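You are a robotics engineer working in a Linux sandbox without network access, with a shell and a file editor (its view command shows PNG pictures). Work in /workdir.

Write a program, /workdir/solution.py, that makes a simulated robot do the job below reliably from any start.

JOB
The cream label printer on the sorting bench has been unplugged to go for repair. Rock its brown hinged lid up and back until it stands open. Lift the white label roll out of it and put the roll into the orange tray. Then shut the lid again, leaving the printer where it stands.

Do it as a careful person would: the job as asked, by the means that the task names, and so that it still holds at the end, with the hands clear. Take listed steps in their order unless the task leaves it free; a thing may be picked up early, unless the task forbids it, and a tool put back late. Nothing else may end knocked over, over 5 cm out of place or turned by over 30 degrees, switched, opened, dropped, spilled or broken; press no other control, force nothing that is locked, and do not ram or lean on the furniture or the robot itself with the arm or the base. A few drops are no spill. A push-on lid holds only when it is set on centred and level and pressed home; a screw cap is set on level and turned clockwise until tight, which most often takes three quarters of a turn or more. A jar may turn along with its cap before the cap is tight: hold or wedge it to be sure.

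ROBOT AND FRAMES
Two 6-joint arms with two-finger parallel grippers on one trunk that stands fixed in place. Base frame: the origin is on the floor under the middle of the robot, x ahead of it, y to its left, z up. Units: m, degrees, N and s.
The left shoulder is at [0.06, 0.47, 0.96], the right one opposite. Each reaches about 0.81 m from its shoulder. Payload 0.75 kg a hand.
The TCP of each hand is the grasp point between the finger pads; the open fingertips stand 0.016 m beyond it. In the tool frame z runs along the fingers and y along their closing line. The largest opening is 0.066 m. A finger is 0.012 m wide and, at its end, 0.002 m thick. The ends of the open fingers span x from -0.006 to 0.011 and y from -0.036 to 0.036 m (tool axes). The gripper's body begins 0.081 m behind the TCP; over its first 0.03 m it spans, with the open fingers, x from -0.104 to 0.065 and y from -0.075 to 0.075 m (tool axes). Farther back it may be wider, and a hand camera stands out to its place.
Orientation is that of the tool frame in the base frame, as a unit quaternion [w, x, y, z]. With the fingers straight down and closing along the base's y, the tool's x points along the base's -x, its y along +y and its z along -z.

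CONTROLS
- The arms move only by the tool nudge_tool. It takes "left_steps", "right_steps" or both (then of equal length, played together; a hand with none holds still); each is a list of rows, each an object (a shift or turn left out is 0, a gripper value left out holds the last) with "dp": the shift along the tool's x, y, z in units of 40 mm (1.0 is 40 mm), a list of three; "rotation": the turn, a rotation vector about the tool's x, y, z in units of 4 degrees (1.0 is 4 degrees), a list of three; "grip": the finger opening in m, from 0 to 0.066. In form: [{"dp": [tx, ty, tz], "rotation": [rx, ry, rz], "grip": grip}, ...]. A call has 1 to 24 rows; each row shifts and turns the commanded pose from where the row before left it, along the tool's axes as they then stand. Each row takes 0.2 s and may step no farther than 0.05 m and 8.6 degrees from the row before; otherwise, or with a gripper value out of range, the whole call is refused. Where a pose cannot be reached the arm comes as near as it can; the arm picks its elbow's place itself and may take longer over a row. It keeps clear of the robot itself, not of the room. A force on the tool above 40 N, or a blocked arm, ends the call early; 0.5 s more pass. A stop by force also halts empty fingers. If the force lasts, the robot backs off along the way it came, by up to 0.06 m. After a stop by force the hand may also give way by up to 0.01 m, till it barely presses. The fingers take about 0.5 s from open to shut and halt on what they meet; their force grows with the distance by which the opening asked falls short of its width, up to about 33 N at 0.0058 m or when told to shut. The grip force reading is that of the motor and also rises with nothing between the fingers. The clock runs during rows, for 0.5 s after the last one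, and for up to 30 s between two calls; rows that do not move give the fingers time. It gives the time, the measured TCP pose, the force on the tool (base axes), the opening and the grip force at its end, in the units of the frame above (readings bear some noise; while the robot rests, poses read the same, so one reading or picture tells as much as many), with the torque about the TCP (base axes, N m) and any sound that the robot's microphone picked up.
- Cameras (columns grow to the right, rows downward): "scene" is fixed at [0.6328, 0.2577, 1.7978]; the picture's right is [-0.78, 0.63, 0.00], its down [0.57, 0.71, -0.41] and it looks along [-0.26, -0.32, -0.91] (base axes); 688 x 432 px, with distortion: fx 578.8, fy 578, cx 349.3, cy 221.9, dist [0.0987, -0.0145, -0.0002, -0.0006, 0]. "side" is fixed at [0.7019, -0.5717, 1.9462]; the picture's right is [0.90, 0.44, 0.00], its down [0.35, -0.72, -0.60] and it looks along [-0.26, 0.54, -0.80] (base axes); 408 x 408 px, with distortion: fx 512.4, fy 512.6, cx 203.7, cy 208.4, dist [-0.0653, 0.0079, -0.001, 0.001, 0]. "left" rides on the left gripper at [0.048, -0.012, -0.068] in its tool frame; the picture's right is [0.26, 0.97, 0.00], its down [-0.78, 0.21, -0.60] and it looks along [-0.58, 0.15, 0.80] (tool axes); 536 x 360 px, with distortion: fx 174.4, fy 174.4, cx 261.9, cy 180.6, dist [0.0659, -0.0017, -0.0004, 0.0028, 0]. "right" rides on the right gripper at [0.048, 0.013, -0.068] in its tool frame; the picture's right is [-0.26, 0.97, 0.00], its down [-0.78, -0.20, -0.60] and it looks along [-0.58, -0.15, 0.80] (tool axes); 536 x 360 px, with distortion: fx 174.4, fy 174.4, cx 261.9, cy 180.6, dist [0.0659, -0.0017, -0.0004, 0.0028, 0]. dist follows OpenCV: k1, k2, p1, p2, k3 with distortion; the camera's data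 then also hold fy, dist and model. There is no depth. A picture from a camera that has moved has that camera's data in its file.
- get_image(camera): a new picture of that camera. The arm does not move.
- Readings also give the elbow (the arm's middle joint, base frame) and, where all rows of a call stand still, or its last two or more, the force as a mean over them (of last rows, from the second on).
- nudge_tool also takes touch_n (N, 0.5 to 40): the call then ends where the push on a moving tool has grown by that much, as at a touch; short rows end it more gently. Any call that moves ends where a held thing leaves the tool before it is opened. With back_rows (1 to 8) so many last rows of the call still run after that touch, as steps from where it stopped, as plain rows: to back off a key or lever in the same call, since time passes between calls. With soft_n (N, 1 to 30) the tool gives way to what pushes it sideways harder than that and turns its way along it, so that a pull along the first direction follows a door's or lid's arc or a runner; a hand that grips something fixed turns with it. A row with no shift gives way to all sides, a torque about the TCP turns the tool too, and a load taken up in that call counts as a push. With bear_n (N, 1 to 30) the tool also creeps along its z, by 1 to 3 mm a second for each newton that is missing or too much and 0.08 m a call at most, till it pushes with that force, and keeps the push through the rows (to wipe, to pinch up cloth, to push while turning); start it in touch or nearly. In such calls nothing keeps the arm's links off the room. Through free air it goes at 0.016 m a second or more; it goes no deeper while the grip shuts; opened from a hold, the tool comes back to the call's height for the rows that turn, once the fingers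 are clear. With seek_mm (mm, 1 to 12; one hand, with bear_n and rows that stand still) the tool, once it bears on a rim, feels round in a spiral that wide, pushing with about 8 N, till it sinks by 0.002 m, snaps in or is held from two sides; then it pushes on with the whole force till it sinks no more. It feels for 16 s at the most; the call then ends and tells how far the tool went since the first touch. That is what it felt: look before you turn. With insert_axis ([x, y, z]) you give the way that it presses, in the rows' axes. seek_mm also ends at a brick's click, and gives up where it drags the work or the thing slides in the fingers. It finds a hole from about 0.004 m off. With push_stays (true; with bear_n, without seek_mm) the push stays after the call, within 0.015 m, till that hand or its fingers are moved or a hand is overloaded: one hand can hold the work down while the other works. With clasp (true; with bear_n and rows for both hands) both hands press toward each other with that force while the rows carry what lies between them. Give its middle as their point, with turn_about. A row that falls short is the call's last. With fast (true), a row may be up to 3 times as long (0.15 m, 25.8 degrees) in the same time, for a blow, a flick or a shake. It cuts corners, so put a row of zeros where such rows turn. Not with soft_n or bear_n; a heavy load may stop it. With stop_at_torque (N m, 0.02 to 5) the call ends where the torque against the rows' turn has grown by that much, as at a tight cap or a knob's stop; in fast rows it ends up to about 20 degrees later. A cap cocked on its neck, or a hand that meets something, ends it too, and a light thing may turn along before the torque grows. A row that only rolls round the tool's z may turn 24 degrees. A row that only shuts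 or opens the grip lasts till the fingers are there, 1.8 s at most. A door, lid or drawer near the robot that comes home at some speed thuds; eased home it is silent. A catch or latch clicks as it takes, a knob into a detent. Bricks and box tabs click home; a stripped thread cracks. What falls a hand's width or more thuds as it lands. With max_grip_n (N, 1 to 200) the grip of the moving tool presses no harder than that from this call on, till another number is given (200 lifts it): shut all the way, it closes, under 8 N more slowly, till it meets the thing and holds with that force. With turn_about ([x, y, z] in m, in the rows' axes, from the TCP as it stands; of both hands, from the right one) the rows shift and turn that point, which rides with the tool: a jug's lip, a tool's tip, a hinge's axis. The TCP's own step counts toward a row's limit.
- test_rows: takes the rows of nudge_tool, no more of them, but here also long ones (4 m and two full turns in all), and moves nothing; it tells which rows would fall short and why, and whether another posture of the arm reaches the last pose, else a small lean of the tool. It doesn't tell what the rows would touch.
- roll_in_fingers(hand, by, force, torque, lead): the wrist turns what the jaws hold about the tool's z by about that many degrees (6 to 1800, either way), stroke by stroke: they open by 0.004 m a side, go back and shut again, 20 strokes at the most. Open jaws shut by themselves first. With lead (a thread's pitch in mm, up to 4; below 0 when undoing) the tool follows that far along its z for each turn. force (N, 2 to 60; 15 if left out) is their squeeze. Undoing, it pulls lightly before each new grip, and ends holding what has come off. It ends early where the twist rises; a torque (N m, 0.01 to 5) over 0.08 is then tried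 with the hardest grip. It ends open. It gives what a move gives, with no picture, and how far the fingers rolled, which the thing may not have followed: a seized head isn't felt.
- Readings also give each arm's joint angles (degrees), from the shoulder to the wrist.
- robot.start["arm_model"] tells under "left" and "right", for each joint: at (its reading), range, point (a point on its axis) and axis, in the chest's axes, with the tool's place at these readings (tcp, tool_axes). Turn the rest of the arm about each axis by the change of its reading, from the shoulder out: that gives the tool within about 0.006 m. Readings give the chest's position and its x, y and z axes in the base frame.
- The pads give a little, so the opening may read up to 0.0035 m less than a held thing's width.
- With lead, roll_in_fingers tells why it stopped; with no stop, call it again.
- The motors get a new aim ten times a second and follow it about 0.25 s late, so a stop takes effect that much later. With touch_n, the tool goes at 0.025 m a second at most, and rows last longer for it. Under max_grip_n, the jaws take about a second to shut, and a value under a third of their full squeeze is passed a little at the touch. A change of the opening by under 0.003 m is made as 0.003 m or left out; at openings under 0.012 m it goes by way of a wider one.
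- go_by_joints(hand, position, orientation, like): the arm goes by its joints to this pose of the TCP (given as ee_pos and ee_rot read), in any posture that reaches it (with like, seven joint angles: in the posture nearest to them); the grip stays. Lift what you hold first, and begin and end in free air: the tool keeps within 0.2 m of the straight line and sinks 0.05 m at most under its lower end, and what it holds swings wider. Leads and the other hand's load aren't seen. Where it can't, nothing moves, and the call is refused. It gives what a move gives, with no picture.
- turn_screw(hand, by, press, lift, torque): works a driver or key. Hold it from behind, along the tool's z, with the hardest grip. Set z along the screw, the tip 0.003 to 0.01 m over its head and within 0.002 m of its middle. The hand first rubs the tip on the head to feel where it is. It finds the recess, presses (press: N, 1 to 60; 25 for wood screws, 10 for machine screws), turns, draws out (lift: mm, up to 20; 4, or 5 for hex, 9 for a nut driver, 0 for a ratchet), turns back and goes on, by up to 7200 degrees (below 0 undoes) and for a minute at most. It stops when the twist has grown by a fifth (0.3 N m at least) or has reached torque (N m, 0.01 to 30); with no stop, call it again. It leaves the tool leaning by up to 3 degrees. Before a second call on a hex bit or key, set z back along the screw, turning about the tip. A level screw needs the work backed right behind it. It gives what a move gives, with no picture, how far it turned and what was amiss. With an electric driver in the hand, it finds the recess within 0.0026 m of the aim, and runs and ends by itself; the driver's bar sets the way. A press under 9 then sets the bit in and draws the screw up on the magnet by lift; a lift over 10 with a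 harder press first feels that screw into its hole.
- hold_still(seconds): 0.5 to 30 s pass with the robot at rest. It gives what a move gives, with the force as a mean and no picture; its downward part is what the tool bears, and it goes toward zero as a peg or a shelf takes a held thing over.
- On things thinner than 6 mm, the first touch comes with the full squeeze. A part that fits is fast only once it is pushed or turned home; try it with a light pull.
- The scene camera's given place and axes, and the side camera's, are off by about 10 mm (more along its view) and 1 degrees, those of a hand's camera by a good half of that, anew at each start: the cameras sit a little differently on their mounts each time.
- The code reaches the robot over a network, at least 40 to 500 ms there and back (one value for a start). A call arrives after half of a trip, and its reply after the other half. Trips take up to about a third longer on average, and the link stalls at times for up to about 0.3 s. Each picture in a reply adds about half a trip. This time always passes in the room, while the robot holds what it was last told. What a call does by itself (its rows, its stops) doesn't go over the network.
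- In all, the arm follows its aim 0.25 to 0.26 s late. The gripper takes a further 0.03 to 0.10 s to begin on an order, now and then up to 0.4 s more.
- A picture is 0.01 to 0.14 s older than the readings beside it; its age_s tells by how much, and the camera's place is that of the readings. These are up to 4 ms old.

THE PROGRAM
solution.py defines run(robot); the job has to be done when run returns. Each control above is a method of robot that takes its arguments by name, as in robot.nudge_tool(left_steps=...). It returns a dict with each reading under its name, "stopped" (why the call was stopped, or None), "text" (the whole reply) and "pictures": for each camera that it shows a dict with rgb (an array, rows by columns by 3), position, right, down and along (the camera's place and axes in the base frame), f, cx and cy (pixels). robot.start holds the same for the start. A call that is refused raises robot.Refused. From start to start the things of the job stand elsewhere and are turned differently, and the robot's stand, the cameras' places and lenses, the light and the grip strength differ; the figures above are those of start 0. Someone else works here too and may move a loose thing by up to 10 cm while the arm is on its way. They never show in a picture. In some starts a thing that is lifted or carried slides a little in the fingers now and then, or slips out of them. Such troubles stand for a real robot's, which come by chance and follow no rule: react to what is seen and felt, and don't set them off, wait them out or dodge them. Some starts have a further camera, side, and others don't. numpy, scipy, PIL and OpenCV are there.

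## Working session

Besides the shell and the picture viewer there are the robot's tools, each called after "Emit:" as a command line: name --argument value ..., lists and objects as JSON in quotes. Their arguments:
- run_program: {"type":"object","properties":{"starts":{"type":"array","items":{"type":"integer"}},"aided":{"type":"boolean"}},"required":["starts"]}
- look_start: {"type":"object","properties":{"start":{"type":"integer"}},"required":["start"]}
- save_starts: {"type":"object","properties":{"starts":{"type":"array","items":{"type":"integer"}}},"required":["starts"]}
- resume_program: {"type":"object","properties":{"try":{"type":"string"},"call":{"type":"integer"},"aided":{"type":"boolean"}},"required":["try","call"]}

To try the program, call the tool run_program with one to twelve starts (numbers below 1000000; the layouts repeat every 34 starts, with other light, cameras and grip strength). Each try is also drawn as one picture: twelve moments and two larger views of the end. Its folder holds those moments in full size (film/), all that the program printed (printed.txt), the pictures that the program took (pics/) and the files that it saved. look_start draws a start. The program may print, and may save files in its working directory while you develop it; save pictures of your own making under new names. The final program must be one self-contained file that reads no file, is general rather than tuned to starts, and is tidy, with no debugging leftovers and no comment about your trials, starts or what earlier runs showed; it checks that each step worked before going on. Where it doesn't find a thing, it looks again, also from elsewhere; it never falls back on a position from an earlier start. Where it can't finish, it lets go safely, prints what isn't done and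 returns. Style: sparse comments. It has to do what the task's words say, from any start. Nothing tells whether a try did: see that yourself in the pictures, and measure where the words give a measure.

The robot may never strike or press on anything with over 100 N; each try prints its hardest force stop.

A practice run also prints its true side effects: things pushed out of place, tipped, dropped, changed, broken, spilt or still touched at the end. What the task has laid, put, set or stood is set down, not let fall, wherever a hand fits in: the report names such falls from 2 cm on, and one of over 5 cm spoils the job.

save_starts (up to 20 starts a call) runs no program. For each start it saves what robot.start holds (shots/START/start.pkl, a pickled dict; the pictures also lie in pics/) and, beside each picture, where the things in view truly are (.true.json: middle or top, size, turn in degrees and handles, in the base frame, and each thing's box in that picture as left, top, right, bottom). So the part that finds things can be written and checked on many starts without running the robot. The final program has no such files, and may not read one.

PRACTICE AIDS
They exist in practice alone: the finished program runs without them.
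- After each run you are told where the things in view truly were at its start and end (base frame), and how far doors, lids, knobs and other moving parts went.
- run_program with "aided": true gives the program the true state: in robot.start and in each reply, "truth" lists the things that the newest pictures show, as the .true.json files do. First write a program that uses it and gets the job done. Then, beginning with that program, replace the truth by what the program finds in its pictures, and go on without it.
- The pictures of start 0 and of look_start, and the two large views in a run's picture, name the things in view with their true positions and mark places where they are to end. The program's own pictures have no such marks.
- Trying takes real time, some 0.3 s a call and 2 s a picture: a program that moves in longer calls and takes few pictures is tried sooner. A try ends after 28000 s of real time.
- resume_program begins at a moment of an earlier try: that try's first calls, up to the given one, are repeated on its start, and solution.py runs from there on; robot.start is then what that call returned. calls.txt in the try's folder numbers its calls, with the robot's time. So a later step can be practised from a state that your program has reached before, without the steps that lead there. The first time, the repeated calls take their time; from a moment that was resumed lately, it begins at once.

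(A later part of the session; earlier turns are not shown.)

```bash
cd /workdir && ls && wc -l src/*.py && cat dev/build.sh && cat dev/wrap.py && cat dev/inject.py && cat dev/sum.sh
```

```text
all.py
dev
pics
runs
shots
solution.py
src
src_v1
start0
tab.py
  159 src/a_geometry.py
  238 src/b_vision.py
  263 src/c_arm.py
  274 src/d_scene.py
  515 src/e_job.py
 1449 total
#!/bin/sh
cd /workdir; cat src/[a-z]_*.py dev/wrap.py $1 > solution.py; python -m py_compile solution.py && rm -rf __pycache__


# ======== development wrapper
import pickle, time, traceback
np.set_printoptions(precision=1, suppress=True, linewidth=200)
LOG, PICS, TRUTH, STATES = [], [], {}, []
def say(*a): print(*a, file=open('say.txt', 'a'))
_pi = Picture.__init__
def _init(self, camera, data):
    _pi(self, camera, data); self.n = len(PICS); PICS.append((camera, data))
Picture.__init__ = _init
def tr():
    out = ''
    if 'printer lid' in TRUTH: out += ' T:%.1f %s' % (TRUTH['printer lid']['now'], np.array(TRUTH['printer lid']['pivot']) * 1e3 - [72, 0, 3])
    if TRUTH.get('label printer', {}).get('tilt'): out += ' tilt %s' % TRUTH['label printer'].get('tilt')
    if 'lost property tray' in TRUTH: out += ' tray %s' % (np.array(TRUTH['lost property tray']['centre'][:2]) * 1e3)
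    if 'label roll' in TRUTH: out += ' roll %s' % (np.array(TRUTH['label roll']['centre']) * 1e3)
    return out
def debug(kind, *a):
    if kind == 'fit':
        pic, thing, solids, blockers, support, surprise, x = a
        LOG.append(dict(n=pic.n, thing=thing, solids=solids, blockers=blockers, support=support, surprise=surprise, x=x))
    elif kind == 'state':
        S, pic, centre, reach = a
        import copy
        STATES.append(copy.deepcopy(dict(n=pic.n, centre=centre, reach=reach, belief=vars(S.belief), found=S.found, first={c: p.n for c, p in S.first_pictures.items()},
            arms={h: {k: v for k, v in vars(m).items() if k not in ('robot', 'belief', 'reply')} for h, m in S.arms.items()}, truth=TRUTH.get('label roll'))))
    elif kind in ('located', 'lost'):
        S, pic, thing = a[:3]
        fits = [f for f in LOG if f['n'] == pic.n and f['thing'] == thing]
        f = max(fits, key=lambda f: sum(g for g, _ in f['support'].values())) if fits else dict(support={}, surprise=0)
        b = S.belief[thing]
        say(' ', kind[:4], pic.n, pic.camera, thing, 'WIDE' if a[3:] and a[3] == 0.14 else '', np.r_[b[:3] * 1e3, b[3:] / DEG], 'lid %.1f' % (S.lid / DEG) if thing == 'printer' else '',
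            np.r_[S.belief['well'][:3] * 1e3, S.belief['well'][3] / DEG] if 'well' in S.belief and thing == 'printer' else '',
            ' '.join(f'{str(k)[0]}{g}/{t}' for k, (g, t) in f['support'].items() if k in ('body', 'lid', 'tab', 'roll', 'tray')), 's%.0f' % f['surprise'],
            relative(S.arms[pic.camera].pose[0], b) * 1e3 if pic.camera in HANDS else '', tr())
    else:
        say('#', kind, *a)
class Spy:
    def __init__(self, robot): self._r = robot; self.start = robot.start; self.Refused = robot.Refused; self.n = 0; self.job = None
    def __getattr__(self, name):
        def call(**k):
            try: r = getattr(self._r, name)(**k)
            except self.Refused as e:
                say('REFUSED', name, e); raise
            self.n += 1
            if r.get('truth'):
                TRUTH.clear(); TRUTH.update({t['name']: t for t in r['truth']})
            if name != 'get_image':
                hand = k.get('hand') or ('left' if 'left_steps' in k else 'right')
                notes = [l.strip()[:110] for l in r['text'].split('\n') if any(w in l for w in ('reach', 'sound', 'heard', 'click', 'thud'))]
                say(self.n, name[:5], hand[0], len(k.get(hand + '_steps', [])), 't%.1f' % r['clock'], np.array(r[hand + '_ee_pos']) * 1e3, 'F', np.array(r[hand + '_wrist_force']), 'w%.1f' % (r[hand + '_grip_width'] * 1e3), 'g%.0f' % r[hand + '_grasp_force'], r['stopped'] or '', *notes, ('|'.join(l for l in r['text'].split('\n') if ':' not in l[:22])[:300] if r['stopped'] else ''))
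            return r
        return call
_run = run
def run(robot):
    t0 = time.process_time()
    try:
        _run(Spy(robot))
    except Exception:
        say(traceback.format_exc()); print(traceback.format_exc()[-600:])
    finally:
        say('cpu', time.process_time() - t0)
        pickle.dump((LOG, PICS), open('log.pkl', 'wb')); pickle.dump(STATES, open('states.pkl', 'wb'))

# ======== development: let the roll go at a random row of the carry
INJ = dict(n=None, lo=4, hi=34)
_send = Arm.send
def send(self, targets, grip=None):
    if INJ['n'] is None:
        INJ['n'] = int(np.random.default_rng(int(np.asarray(self.robot.start['pictures']['scene']['rgb']).sum())).integers(INJ['lo'], INJ['hi']))
    if self.load is not None and grip is None and INJ['n'] >= 0:
        if INJ['n'] < len(targets):
            n = INJ['n']; INJ['n'] = -1
            t = list(targets[:n + 2]) + [targets[min(n + 1, len(targets) - 1)]] * 3
            say('# INJECT', n, 'of', len(targets))
            if n: _send(self, t[:n])
            _send(self, t[n:n + 3], 0.066)
            _send(self, t[-3:], 0.0)
            return False
        INJ['n'] -= len(targets)
    return _send(self, targets, grip)
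Arm.send = send
#!/bin/sh
# short digest of runs
for d in /workdir/runs/$1*; do echo "== $(basename $d) $(grep -c . $d/say.txt) lines, $(tail -1 $d/say.txt | cut -c1-9)"; grep -vE "^# (carry|cand|tray)" $d/say.txt | grep -E "^#|lost|stopped|REFUSED|Error|reach|thud|tilt|loca .* roll  .*WIDE|printer WIDE" | sed 's/  */ /g' | cut -c1-${2:-190} | head -${3:-14}; done
```

```bash
cd /workdir && cat src/a_geometry.py src/b_vision.py
```

```text
"""Opens the label printer, moves its roll into the orange tray and shuts the lid again.

Poses come from fitting the outlines of simple solid models to the pictures. One Gaussian estimate holds the
things' poses together with the errors of the arms' joints and of the cameras, so each picture also calibrates.
Hand poses are those of the middle of the fingertips, in the base frame; angles are in radians.
"""
import cv2
import numpy as np
from scipy.ndimage import map_coordinates
from scipy.spatial import ConvexHull, KDTree
from scipy.spatial.transform import Rotation

MM = 0.001
DEG = np.pi / 180
X, Y, Z = np.eye(3)
HANDS = ('left', 'right')


class Setback(Exception):
    """A step went otherwise than planned and has to be begun again."""


class Unfinished(Exception):
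    """The job can't be carried on."""


# ---------------------------------------------------------------- geometry

def unit(v):
    return v / (np.linalg.norm(v, axis=-1, keepdims=True) + 1e-12)


def turn(vector):
    return cv2.Rodrigues(np.asarray(vector, float))[0]


def turn_between(a, b):
    """Rotation vector, in a's axes, that takes orientation a to b."""
    return Rotation.from_matrix(a.T @ b).as_rotvec()


def heading(azimuth, dip):
    return np.array([np.cos(azimuth) * np.cos(dip), np.sin(azimuth) * np.cos(dip), -np.sin(dip)])


def aim(along, camera_side):
    """Tool orientation with the fingers along one direction and the hand's camera towards another."""
    x = unit(camera_side - (camera_side @ along) * along)
    return np.stack([x, np.cross(along, x), along], 1)


def between(a, b, share):
    return a[0] + share * (b[0] - a[0]), a[1] @ turn(share * turn_between(a[1], b[1]))


def place(points, pose):
    """Points of a thing that stands upright at pose (x, y, z, yaw), in the base frame."""
    return points @ turn(pose[3] * Z).T + pose[:3]


def relative(points, pose):
    return (points - pose[:3]) @ turn(pose[3] * Z)


def grid(*axes):
    return np.array(np.meshgrid(*axes, indexing='ij')).reshape(len(axes), -1).T


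def span(limit, step):
    return np.arange(-round(limit / step), round(limit / step) + 1) * step


def box(x, y, z, rounding=0.0):
    """Corner points of a box with rounded edges; limits in mm, result in m."""
    low, high = np.array([x, y, z], float).T
    r = np.minimum(rounding, (high - low) / 2 - 0.05)
    cap = unit(grid([0., 1.], [0., 1.], [0., 1.])[1:]) if r.max() > 0 else np.zeros((1, 3))
    return np.vstack([(low + high) / 2 + s * ((high - low) / 2 - r + r * cap) for s in grid(*[[-1, 1]] * 3)]) * MM


def cylinder(centre, axis, radius, length):
    a = np.linspace(0, 2 * np.pi, 32, endpoint=False)
    rings = [np.stack([np.full(32, s * length / 2), radius * np.cos(a), radius * np.sin(a)], 1) for s in (-1, 1)]
    return (np.roll(np.vstack(rings), axis, 1) + centre) * MM


def box_edges(x, y, z):
    corners = box(x, y, z)
    return np.vstack([np.linspace(corners[i], corners[i + k], 80) for k in (1, 2, 4) for i in range(8) if not i & k])


def box_distance(points, x, y, z=(-1e4, 1e4)):
    """Signed distance of points from a box whose limits are in mm."""
    low, high = np.array([x, y, z], float).T * MM
    out = np.maximum(low - points, points - high)
    return np.linalg.norm(np.maximum(out, 0), axis=-1) + np.minimum(out.max(-1), 0)


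# ---------------------------------------------------------------- shapes

# Printer frame: middle of the body's top, x towards the hinge. Tray frame: middle of its underside.
BENCH = 0.86
PRINTER_HEIGHT = 91 * MM
HINGE = np.array([72, 0, 3]) * MM
LID_OPEN = 95 * DEG
ROLL_RADIUS = 30 * MM
ROLL_IN_WELL = np.array([22, 0, -1, 0]) * MM
TRAY_FLOOR = 4 * MM
TRAY_INSIDE = np.array([80, 60]) * MM
WIDE_OPEN = 66 * MM
TIP = np.array([4.2, 0, 16]) * MM

BODY = {
    'body': box([-75, 75], [-75, 75], [-85, 0], 3),
    'button': box([-69, -53], [-58.5, -31.5], [0, 7.2], 1.5),
    'display': box([-75.5, -75], [-68, -16], [-29, -13.4]),
    'plate': box([-150, -75], [-45, 45], [-83.6, -80.6]),
    'slot': box([-78.5, -75], [-40, 40], [-76.5, -71.8]),
    'dial': cylinder([-82.7, 33, -50], 0, 12.3, 15.4),
}
LID = {
    'lid': box([-29.5, 69.5], [-64.5, 64.5], [0.7, 41.6], np.array([8.5, 8.5, 2.5])),
    'tab': box([-47, -29.5], [-24.6, 24.6], [29.6, 35.1]),
}
BODY_BOUNDS = [([-75, 75], [-75, 75], [-91, 0]), ([-92, -75], [20, 46], [-63, -37]), ([-150, -75], [-45, 45], [-91, -80]),
               ([-69, -53], [-59, -31], [0, 7]), ([-69, -53], [37, 53], [0, 8])]
WELL_RIM = ([-11, 55], [-35, 35], [0, 0])
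LID_BOUNDS = [([-30, 70], [-65, 65], [0, 42]), ([-47, -30], [-25, 25], [29, 35])]
ROLL = cylinder([0, 0, 0], 1, 30, 60)
ROLL_ON_END = cylinder([0, 0, 0], 2, 30, 60)
TRAY = np.vstack([box([-85, 85], [-65, 65], [29, 30], np.array([13, 13, 0])),
                  box([-81, 81], [-61, 61], [0, 1], np.array([11, 11, 0]))])
TRAY_WALLS = [box(*limits, [0, 31]) for side in (-1, 1) for limits in
              ((sorted([80 * side, 86 * side]), [-66, 66]), ([-86, 86], sorted([60 * side, 66 * side])))]
FINGER = np.array([[9.1, 0, 16], [9.1, 1.5, 16], [-0.7, 0, 16], [-0.7, 1.5, 16],
                   [-15.3, 3.9, -25], [-15.3, 19, -25], [17.5, 0, -25], [17.5, 19, -25]]) * MM
FINGER_ROOT = np.array([[25, 4, -38], [25, 25, -38], [24, 6, -55], [24, 32, -55], [-26, 6, -55], [-26, 32, -55]]) * MM
COLOURS = {
    'body': (80, 2, 10), 'button': (45, -30, 25), 'display': (62, -5, 12), 'plate': (35, -2, -5), 'slot': (22, -2, -3),
    'dial': (27, 0, -2), 'lid': (25, 13, 22), 'tab': (45, -2, -5), 'roll': (85, 3, 6), 'tray': (58, 35, 48),
    'bench': (68, 8, 22),
}


def on_lid(points, angle):
    return (points - HINGE) @ turn(angle * Y).T + HINGE


def fingers(width, shape):
    return [(shape + width / 2 * Y) * [1, side, 1] for side in (1, -1)]


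def hand_spheres(width):
    """Spheres (x, y, z from the fingertips, radius) that cover the gripper."""
    edges = [FINGER[:4] + t * (FINGER[[6, 7, 4, 5]] - FINGER[:4]) for t in np.linspace(0, 1, 6)]
    points = np.vstack(fingers(width, np.vstack(edges + [FINGER_ROOT, FINGER_ROOT[2:] - 20 * MM * Z])))
    body = np.vstack([grid([-14, 14], span(60, 20), [-96], [17]), grid([-55, -82], [0], [-105], [27]),
                      grid([54], [-14, 14], [-76], [14]), grid([0], [0], [-125, -150, -175, -200], [38])]) * MM
    return np.vstack([np.c_[points, np.zeros(len(points))], body]) - np.r_[TIP, 0]


# ---------------------------------------------------------------- vision

CHROMA = np.diag(np.float32([1, 1.6, 1.3]))


class Picture:
    def __init__(self, camera, data):
        self.camera = camera
        self.position = np.array(data['position'], float)
        self.axes = Rotation.from_matrix(np.array([data['right'], data['down'], data['along']], float).T).as_matrix()
        self.focal = np.array([data['f'], data.get('fy', data['f'])], float)
        self.centre = np.array([data['cx'], data['cy']], float)
        self.dist = [float(k) for k in data.get('dist', np.zeros(5))]
        rgb = cv2.GaussianBlur(np.asarray(data['rgb'], np.float32)[..., :3] / 255, (0, 0), 0.7)
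        self.lab = cv2.cvtColor(rgb, cv2.COLOR_RGB2Lab)
        self.size = np.array(rgb.shape[1::-1])

    def project(self, p):
        """Pixels of points given in the camera's frame."""
        z = np.maximum(p[..., 2], MM)
        x, y = np.clip(p[..., 0] / z, -9, 9), np.clip(p[..., 1] / z, -9, 9)
        k1, k2, p1, p2, k3 = self.dist
        r = np.minimum(x * x + y * y, 1.5 * float(np.sum((self.size / 2 / self.focal) ** 2)))
        g = 1 + r * (k1 + r * (k2 + r * k3))
        u = x * g + 2 * p1 * x * y + p2 * (r + 2 * x * x)
        v = y * g + p1 * (r + 2 * y * y) + 2 * p2 * x * y
        return np.stack([u, v], -1) * self.focal + self.centre

    def shows(self, uv, margin=2):
        return np.all((uv >= margin) & (uv <= self.size - 1 - margin), -1)

    def colours(self, uv):
        at = [uv[..., 1], uv[..., 0]]
        return np.stack([map_coordinates(self.lab[..., c], at, order=1, mode='nearest') for c in range(3)], -1)

    def pixels(self, uv):
        return tuple(np.clip(uv[..., k] + 0.5, 0, self.size[k] - 1).astype(int) for k in (1, 0))

    def free_depth(self, blockers):
        """How far each pixel sees before one of the blockers may be in the way."""
        depth = np.full(self.size[::-1], 9, np.float32)
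        for solid in sorted(blockers, key=lambda v: -v[:, 2].min()):
            outline = cv2.convexHull(np.int32(self.project(solid[solid[:, 2] > MM])))
            cv2.fillPoly(depth, [outline], float(solid[:, 2].min()))
        depth[[0, -1]] = depth[:, [0, -1]] = 0
        return depth


def hidden(points, solid, grow=-0.3 * MM):
    """Which points a convex solid hides from a camera at the origin."""
    planes = ConvexHull(solid).equations
    rate = planes[:, :3] @ points.T
    t = (grow - planes[:, 3:]) / np.where(np.abs(rate) < 1e-12, 1e-12, rate)
    return np.where(rate < 0, t, 0).max(0) < np.minimum(np.where(rate >= 0, t, 1).min(0), 0.997)


def surface_samples(solids, count):
    """Points that a camera at the origin sees on the solids and just around them, with colours and weights."""
    rng = np.random.default_rng(0)
    points, colours, weights = [], [], []
    largest = 0
    for name, v in solids.items():
        hull = ConvexHull(v)
        faces = v[hull.simplices[hull.equations[:, 3] > 0]]
        area = np.abs(np.linalg.det(faces)) / np.linalg.norm(faces.mean(1), axis=1) ** 3
        if area.sum() <= 0:
            continue
        largest = max(largest, area.sum())
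        p = np.einsum('nk,nkd->nd', rng.dirichlet([1, 1, 1], 4 * count), rng.choice(faces, 4 * count, p=area / area.sum()))
        for other, w in solids.items():
            if other != name:
                p = p[~hidden(p, w)]
        seen = area.sum() * len(p)
        p = p[:int(np.clip(count * area.sum() / largest, count / 6, count))]
        points += list(p)
        colours += [COLOURS[name]] * len(p)
        weights += [seen ** 0.4 / max(len(p), 1)] * len(p)
    corners = np.vstack(list(solids.values()))
    depth = np.linalg.norm(corners.mean(0))
    view = aim(corners.mean(0) / depth, np.array([0.1, 1, 0.1]))
    corners = corners @ view
    flat = depth * corners[:, :2] / np.maximum(corners[:, 2:], 0.2 * depth)
    ring = flat[ConvexHull(flat).vertices]
    run = np.r_[0, np.cumsum(np.linalg.norm(np.roll(ring, -1, 0) - ring, axis=1))]
    ring = np.stack([np.interp(np.linspace(0, run[-1], count), run[:-1], c, period=run[-1]) for c in ring.T], 1)
    points += list(np.c_[ring + 10 * MM * unit(ring - ring.mean(0)), np.full(count, depth)] @ view.T)
    colours += [COLOURS['bench']] * count
    weights += [sum(weights) / len(solids) / count] * count
    return np.array(points), np.array(colours, np.float32), np.array(weights, np.float32)


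def likeness(pic, points, colours, weights, free):
    """Correlation of the expected colours with the picture's, for each set of points in the camera's frame."""
    at = pic.pixels(pic.project(np.float32(points)))
    w = weights * ((points[..., 2] < free[at]) & (points[..., 2] > 0))
    total = w.sum(1) + 1e-9
    w = w / total[:, None]
    a, b = pic.lab[at] @ CHROMA, colours @ CHROMA
    mean_a, mean_b = np.einsum('nm,nmc->nc', w, a), w @ b
    ab = np.einsum('nm,nm->n', w, np.einsum('nmc,mc->nm', a, b)) - np.sum(mean_a * mean_b, 1)
    aa = np.einsum('nm,nm->n', w, np.einsum('nmc,nmc->nm', a, a)) - np.sum(mean_a ** 2, 1)
    bb = w @ np.sum(b * b, 1) - np.sum(mean_b ** 2, 1)
    return ab / np.sqrt((aa + 0.1 * bb + 10) * (bb + 10)) * np.minimum(1, 2.5 * total / weights.sum())


def outline_samples(pic, solids, blockers=(), spacing=3.0):
    """Visible points on the solids' outlines, by solid, as (corner, next corner, share of the way)."""
    found = {}
    for name, v in solids.items():
        ring = cv2.convexHull(np.float32(v[:, :2] / np.maximum(v[:, 2:], MM)), returnPoints=False)[:, 0]
        uv = pic.project(v[ring])
        run = np.r_[0, np.cumsum(np.minimum(np.linalg.norm(np.roll(uv, -1, 0) - uv, axis=1), 400))]
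        at = np.arange(spacing / 2, run[-1], spacing)
        k = np.searchsorted(run, at) - 1
        i, j, t = ring[k], np.roll(ring, -1)[k], ((at - run[k]) / (run[k + 1] - run[k]))[:, None]
        p = v[i] * (1 - t) + v[j] * t
        ok = pic.shows(pic.project(p), 4) & (np.minimum(v[i, 2], v[j, 2]) > 5 * MM)
        for other, w in solids.items():
            if other != name:
                ok &= ~hidden(p, w)
        for w in blockers:
            ok &= ~hidden(p, w, 1.5 * MM)
        if ok.sum() >= 3:
            found[name] = (i[ok], j[ok], t[ok])
    return found


def outline_points(solids, samples, shift=0.0):
    return np.vstack([solids[n][i] * (1 - t - shift) + solids[n][j] * (t + shift) for n, (i, j, t) in samples.items()])


def outline_normals(pic, solids, samples):
    uv = pic.project(outline_points(solids, samples))
    along = unit(pic.project(outline_points(solids, samples, 0.01)) - uv)
    return uv, along, np.stack([along[:, 1], -along[:, 0]], 1)


def find_edges(pic, solids, samples, reach):
    """Seeks each sample's edge along its outward normal; gives the edge's pixel, the normal and a weight."""
    uv, along, normal = outline_normals(pic, solids, samples)
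    s = np.arange(-reach - 3, reach + 3.1, 0.5)
    line = uv[:, None] + s[:, None] * normal[:, None]
    c = sum(pic.colours(line + k * along[:, None]) for k in (-1, 0, 1)) / 3
    step = np.linalg.norm((c[:, 8:-4] - c[:, 4:-8]) * [1, 1.5, 1.5], axis=-1)
    s, alike = s[6:-6], []
    for inner in np.split(c[:, 1:-11], np.cumsum([len(i) for i, _, _ in samples.values()])[:-1]):
        own = np.median(inner[:, :len(s) // 2].reshape(-1, 3), 0)
        alike.append(0.03 + np.exp(-0.5 * np.sum(((inner - own) / [20, 7, 8]) ** 2, -1)))
    alike = np.vstack(alike)
    peak = np.pad((step[:, 1:-1] >= step[:, :-2]) & (step[:, 1:-1] > step[:, 2:]), ((0, 0), (1, 1)))
    score = peak * np.minimum(step, 25) * alike * np.exp(-0.5 * (s / (0.7 * reach)) ** 2)
    row, k = np.arange(len(uv)), np.clip(score.argmax(1), 1, len(s) - 2)
    before, top, after = step[row, k - 1], step[row, k], step[row, k + 1]
    offset = s[k] + 0.25 * np.clip((before - after) / np.minimum(before - 2 * top + after, -1e-6), -1, 1)
    weight = peak[row, k] * np.clip((top - 2) / 10, 0, 1) * np.minimum(alike[row, k], 1)
    return uv + offset[:, None] * normal, normal, weight


def fit_outlines(pic, model, x, mean, cov, reaches, sampler, trust=0.3):
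    """Adjusts x, from a Gaussian prior, till the outlines of the solids model(x) lie on the picture's edges.

    Gives x, its covariance and, by solid, how many outline samples found an edge and how many there were.
    """
    sigma, prior = np.sqrt(np.diag(cov)), np.linalg.inv(cov)
    information, support = prior, {}
    for reach in reaches:
        solids = model(x)
        samples = sampler(solids)
        if not samples:
            return x, cov, {}
        edge, normal, weight = find_edges(pic, solids, samples, reach)

        def miss(y):
            return np.sum((pic.project(outline_points(model(y), samples)) - edge) * normal, 1)

        r = miss(x)
        jacobian = np.stack([(miss(x + d) - r) / d.sum() for d in np.diag(1e-3 * sigma)], 1)
        dx = np.zeros(len(x))
        for scale in np.linspace(reach / 2, max(0.6, reach / 6), 5):
            w = trust * weight / (1 + ((r + jacobian @ dx) / scale) ** 2) ** 2
            information = jacobian.T @ (w[:, None] * jacobian) + prior
            dx = -np.linalg.solve(information, jacobian.T @ (w * r) + prior @ (x - mean))
        x = x + dx
        good = (np.abs(r + jacobian @ dx) < 1.2) & (weight > 0.15)
        parts = np.split(good, np.cumsum([len(i) for i, _, _ in samples.values()])[:-1])
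        support = {name: (int(part.sum()), len(part)) for name, part in zip(samples, parts)}
    return x, np.linalg.inv(information), support


def supported(support, names, count, share):
    good, total = np.sum([support.get(name, (0, 0)) for name in names], 0)
    return good >= count and good + 5 >= share * total


class Belief:
    """One Gaussian over named groups of unknowns."""

    def __init__(self):
        self.slots, self.mean, self.cov = {}, np.zeros(0), np.zeros((0, 0))

    def __getitem__(self, name):
        return self.mean[self.slots[name]]

    def __contains__(self, name):
        return name in self.slots

    def set(self, name, mean, sigma):
        if name not in self.slots:
            self.slots[name] = len(self.mean) + np.arange(len(sigma))
            self.mean, self.cov = np.pad(self.mean, (0, len(sigma))), np.pad(self.cov, (0, len(sigma)))
        k = self.slots[name]
        self.mean[k], self.cov[k], self.cov[:, k] = mean, 0, 0
        self.loosen(name, sigma)

    def loosen(self, name, sigma):
        self.cov[self.slots[name], self.slots[name]] += np.square(sigma)

    def forget(self, name):
        self.slots.pop(name, None)

    def index(self, names):
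        return np.concatenate([self.slots[name] for name in names])

    def marginal(self, names):
        k = self.index(names)
        return self.mean[k], self.cov[np.ix_(k, k)]

    def unpack(self, names, x):
        return dict(zip(names, np.split(x, np.cumsum([len(self.slots[name]) for name in names])[:-1])))

    def update(self, names, mean, cov):
        old_mean, old_cov = self.marginal(names)
        gain = np.linalg.solve(old_cov, self.cov[self.index(names)]).T
        self.mean = self.mean + gain @ (mean - old_mean)
        self.cov = self.cov + gain @ (cov - old_cov) @ gain.T
        self.cov = (self.cov + self.cov.T) / 2
```

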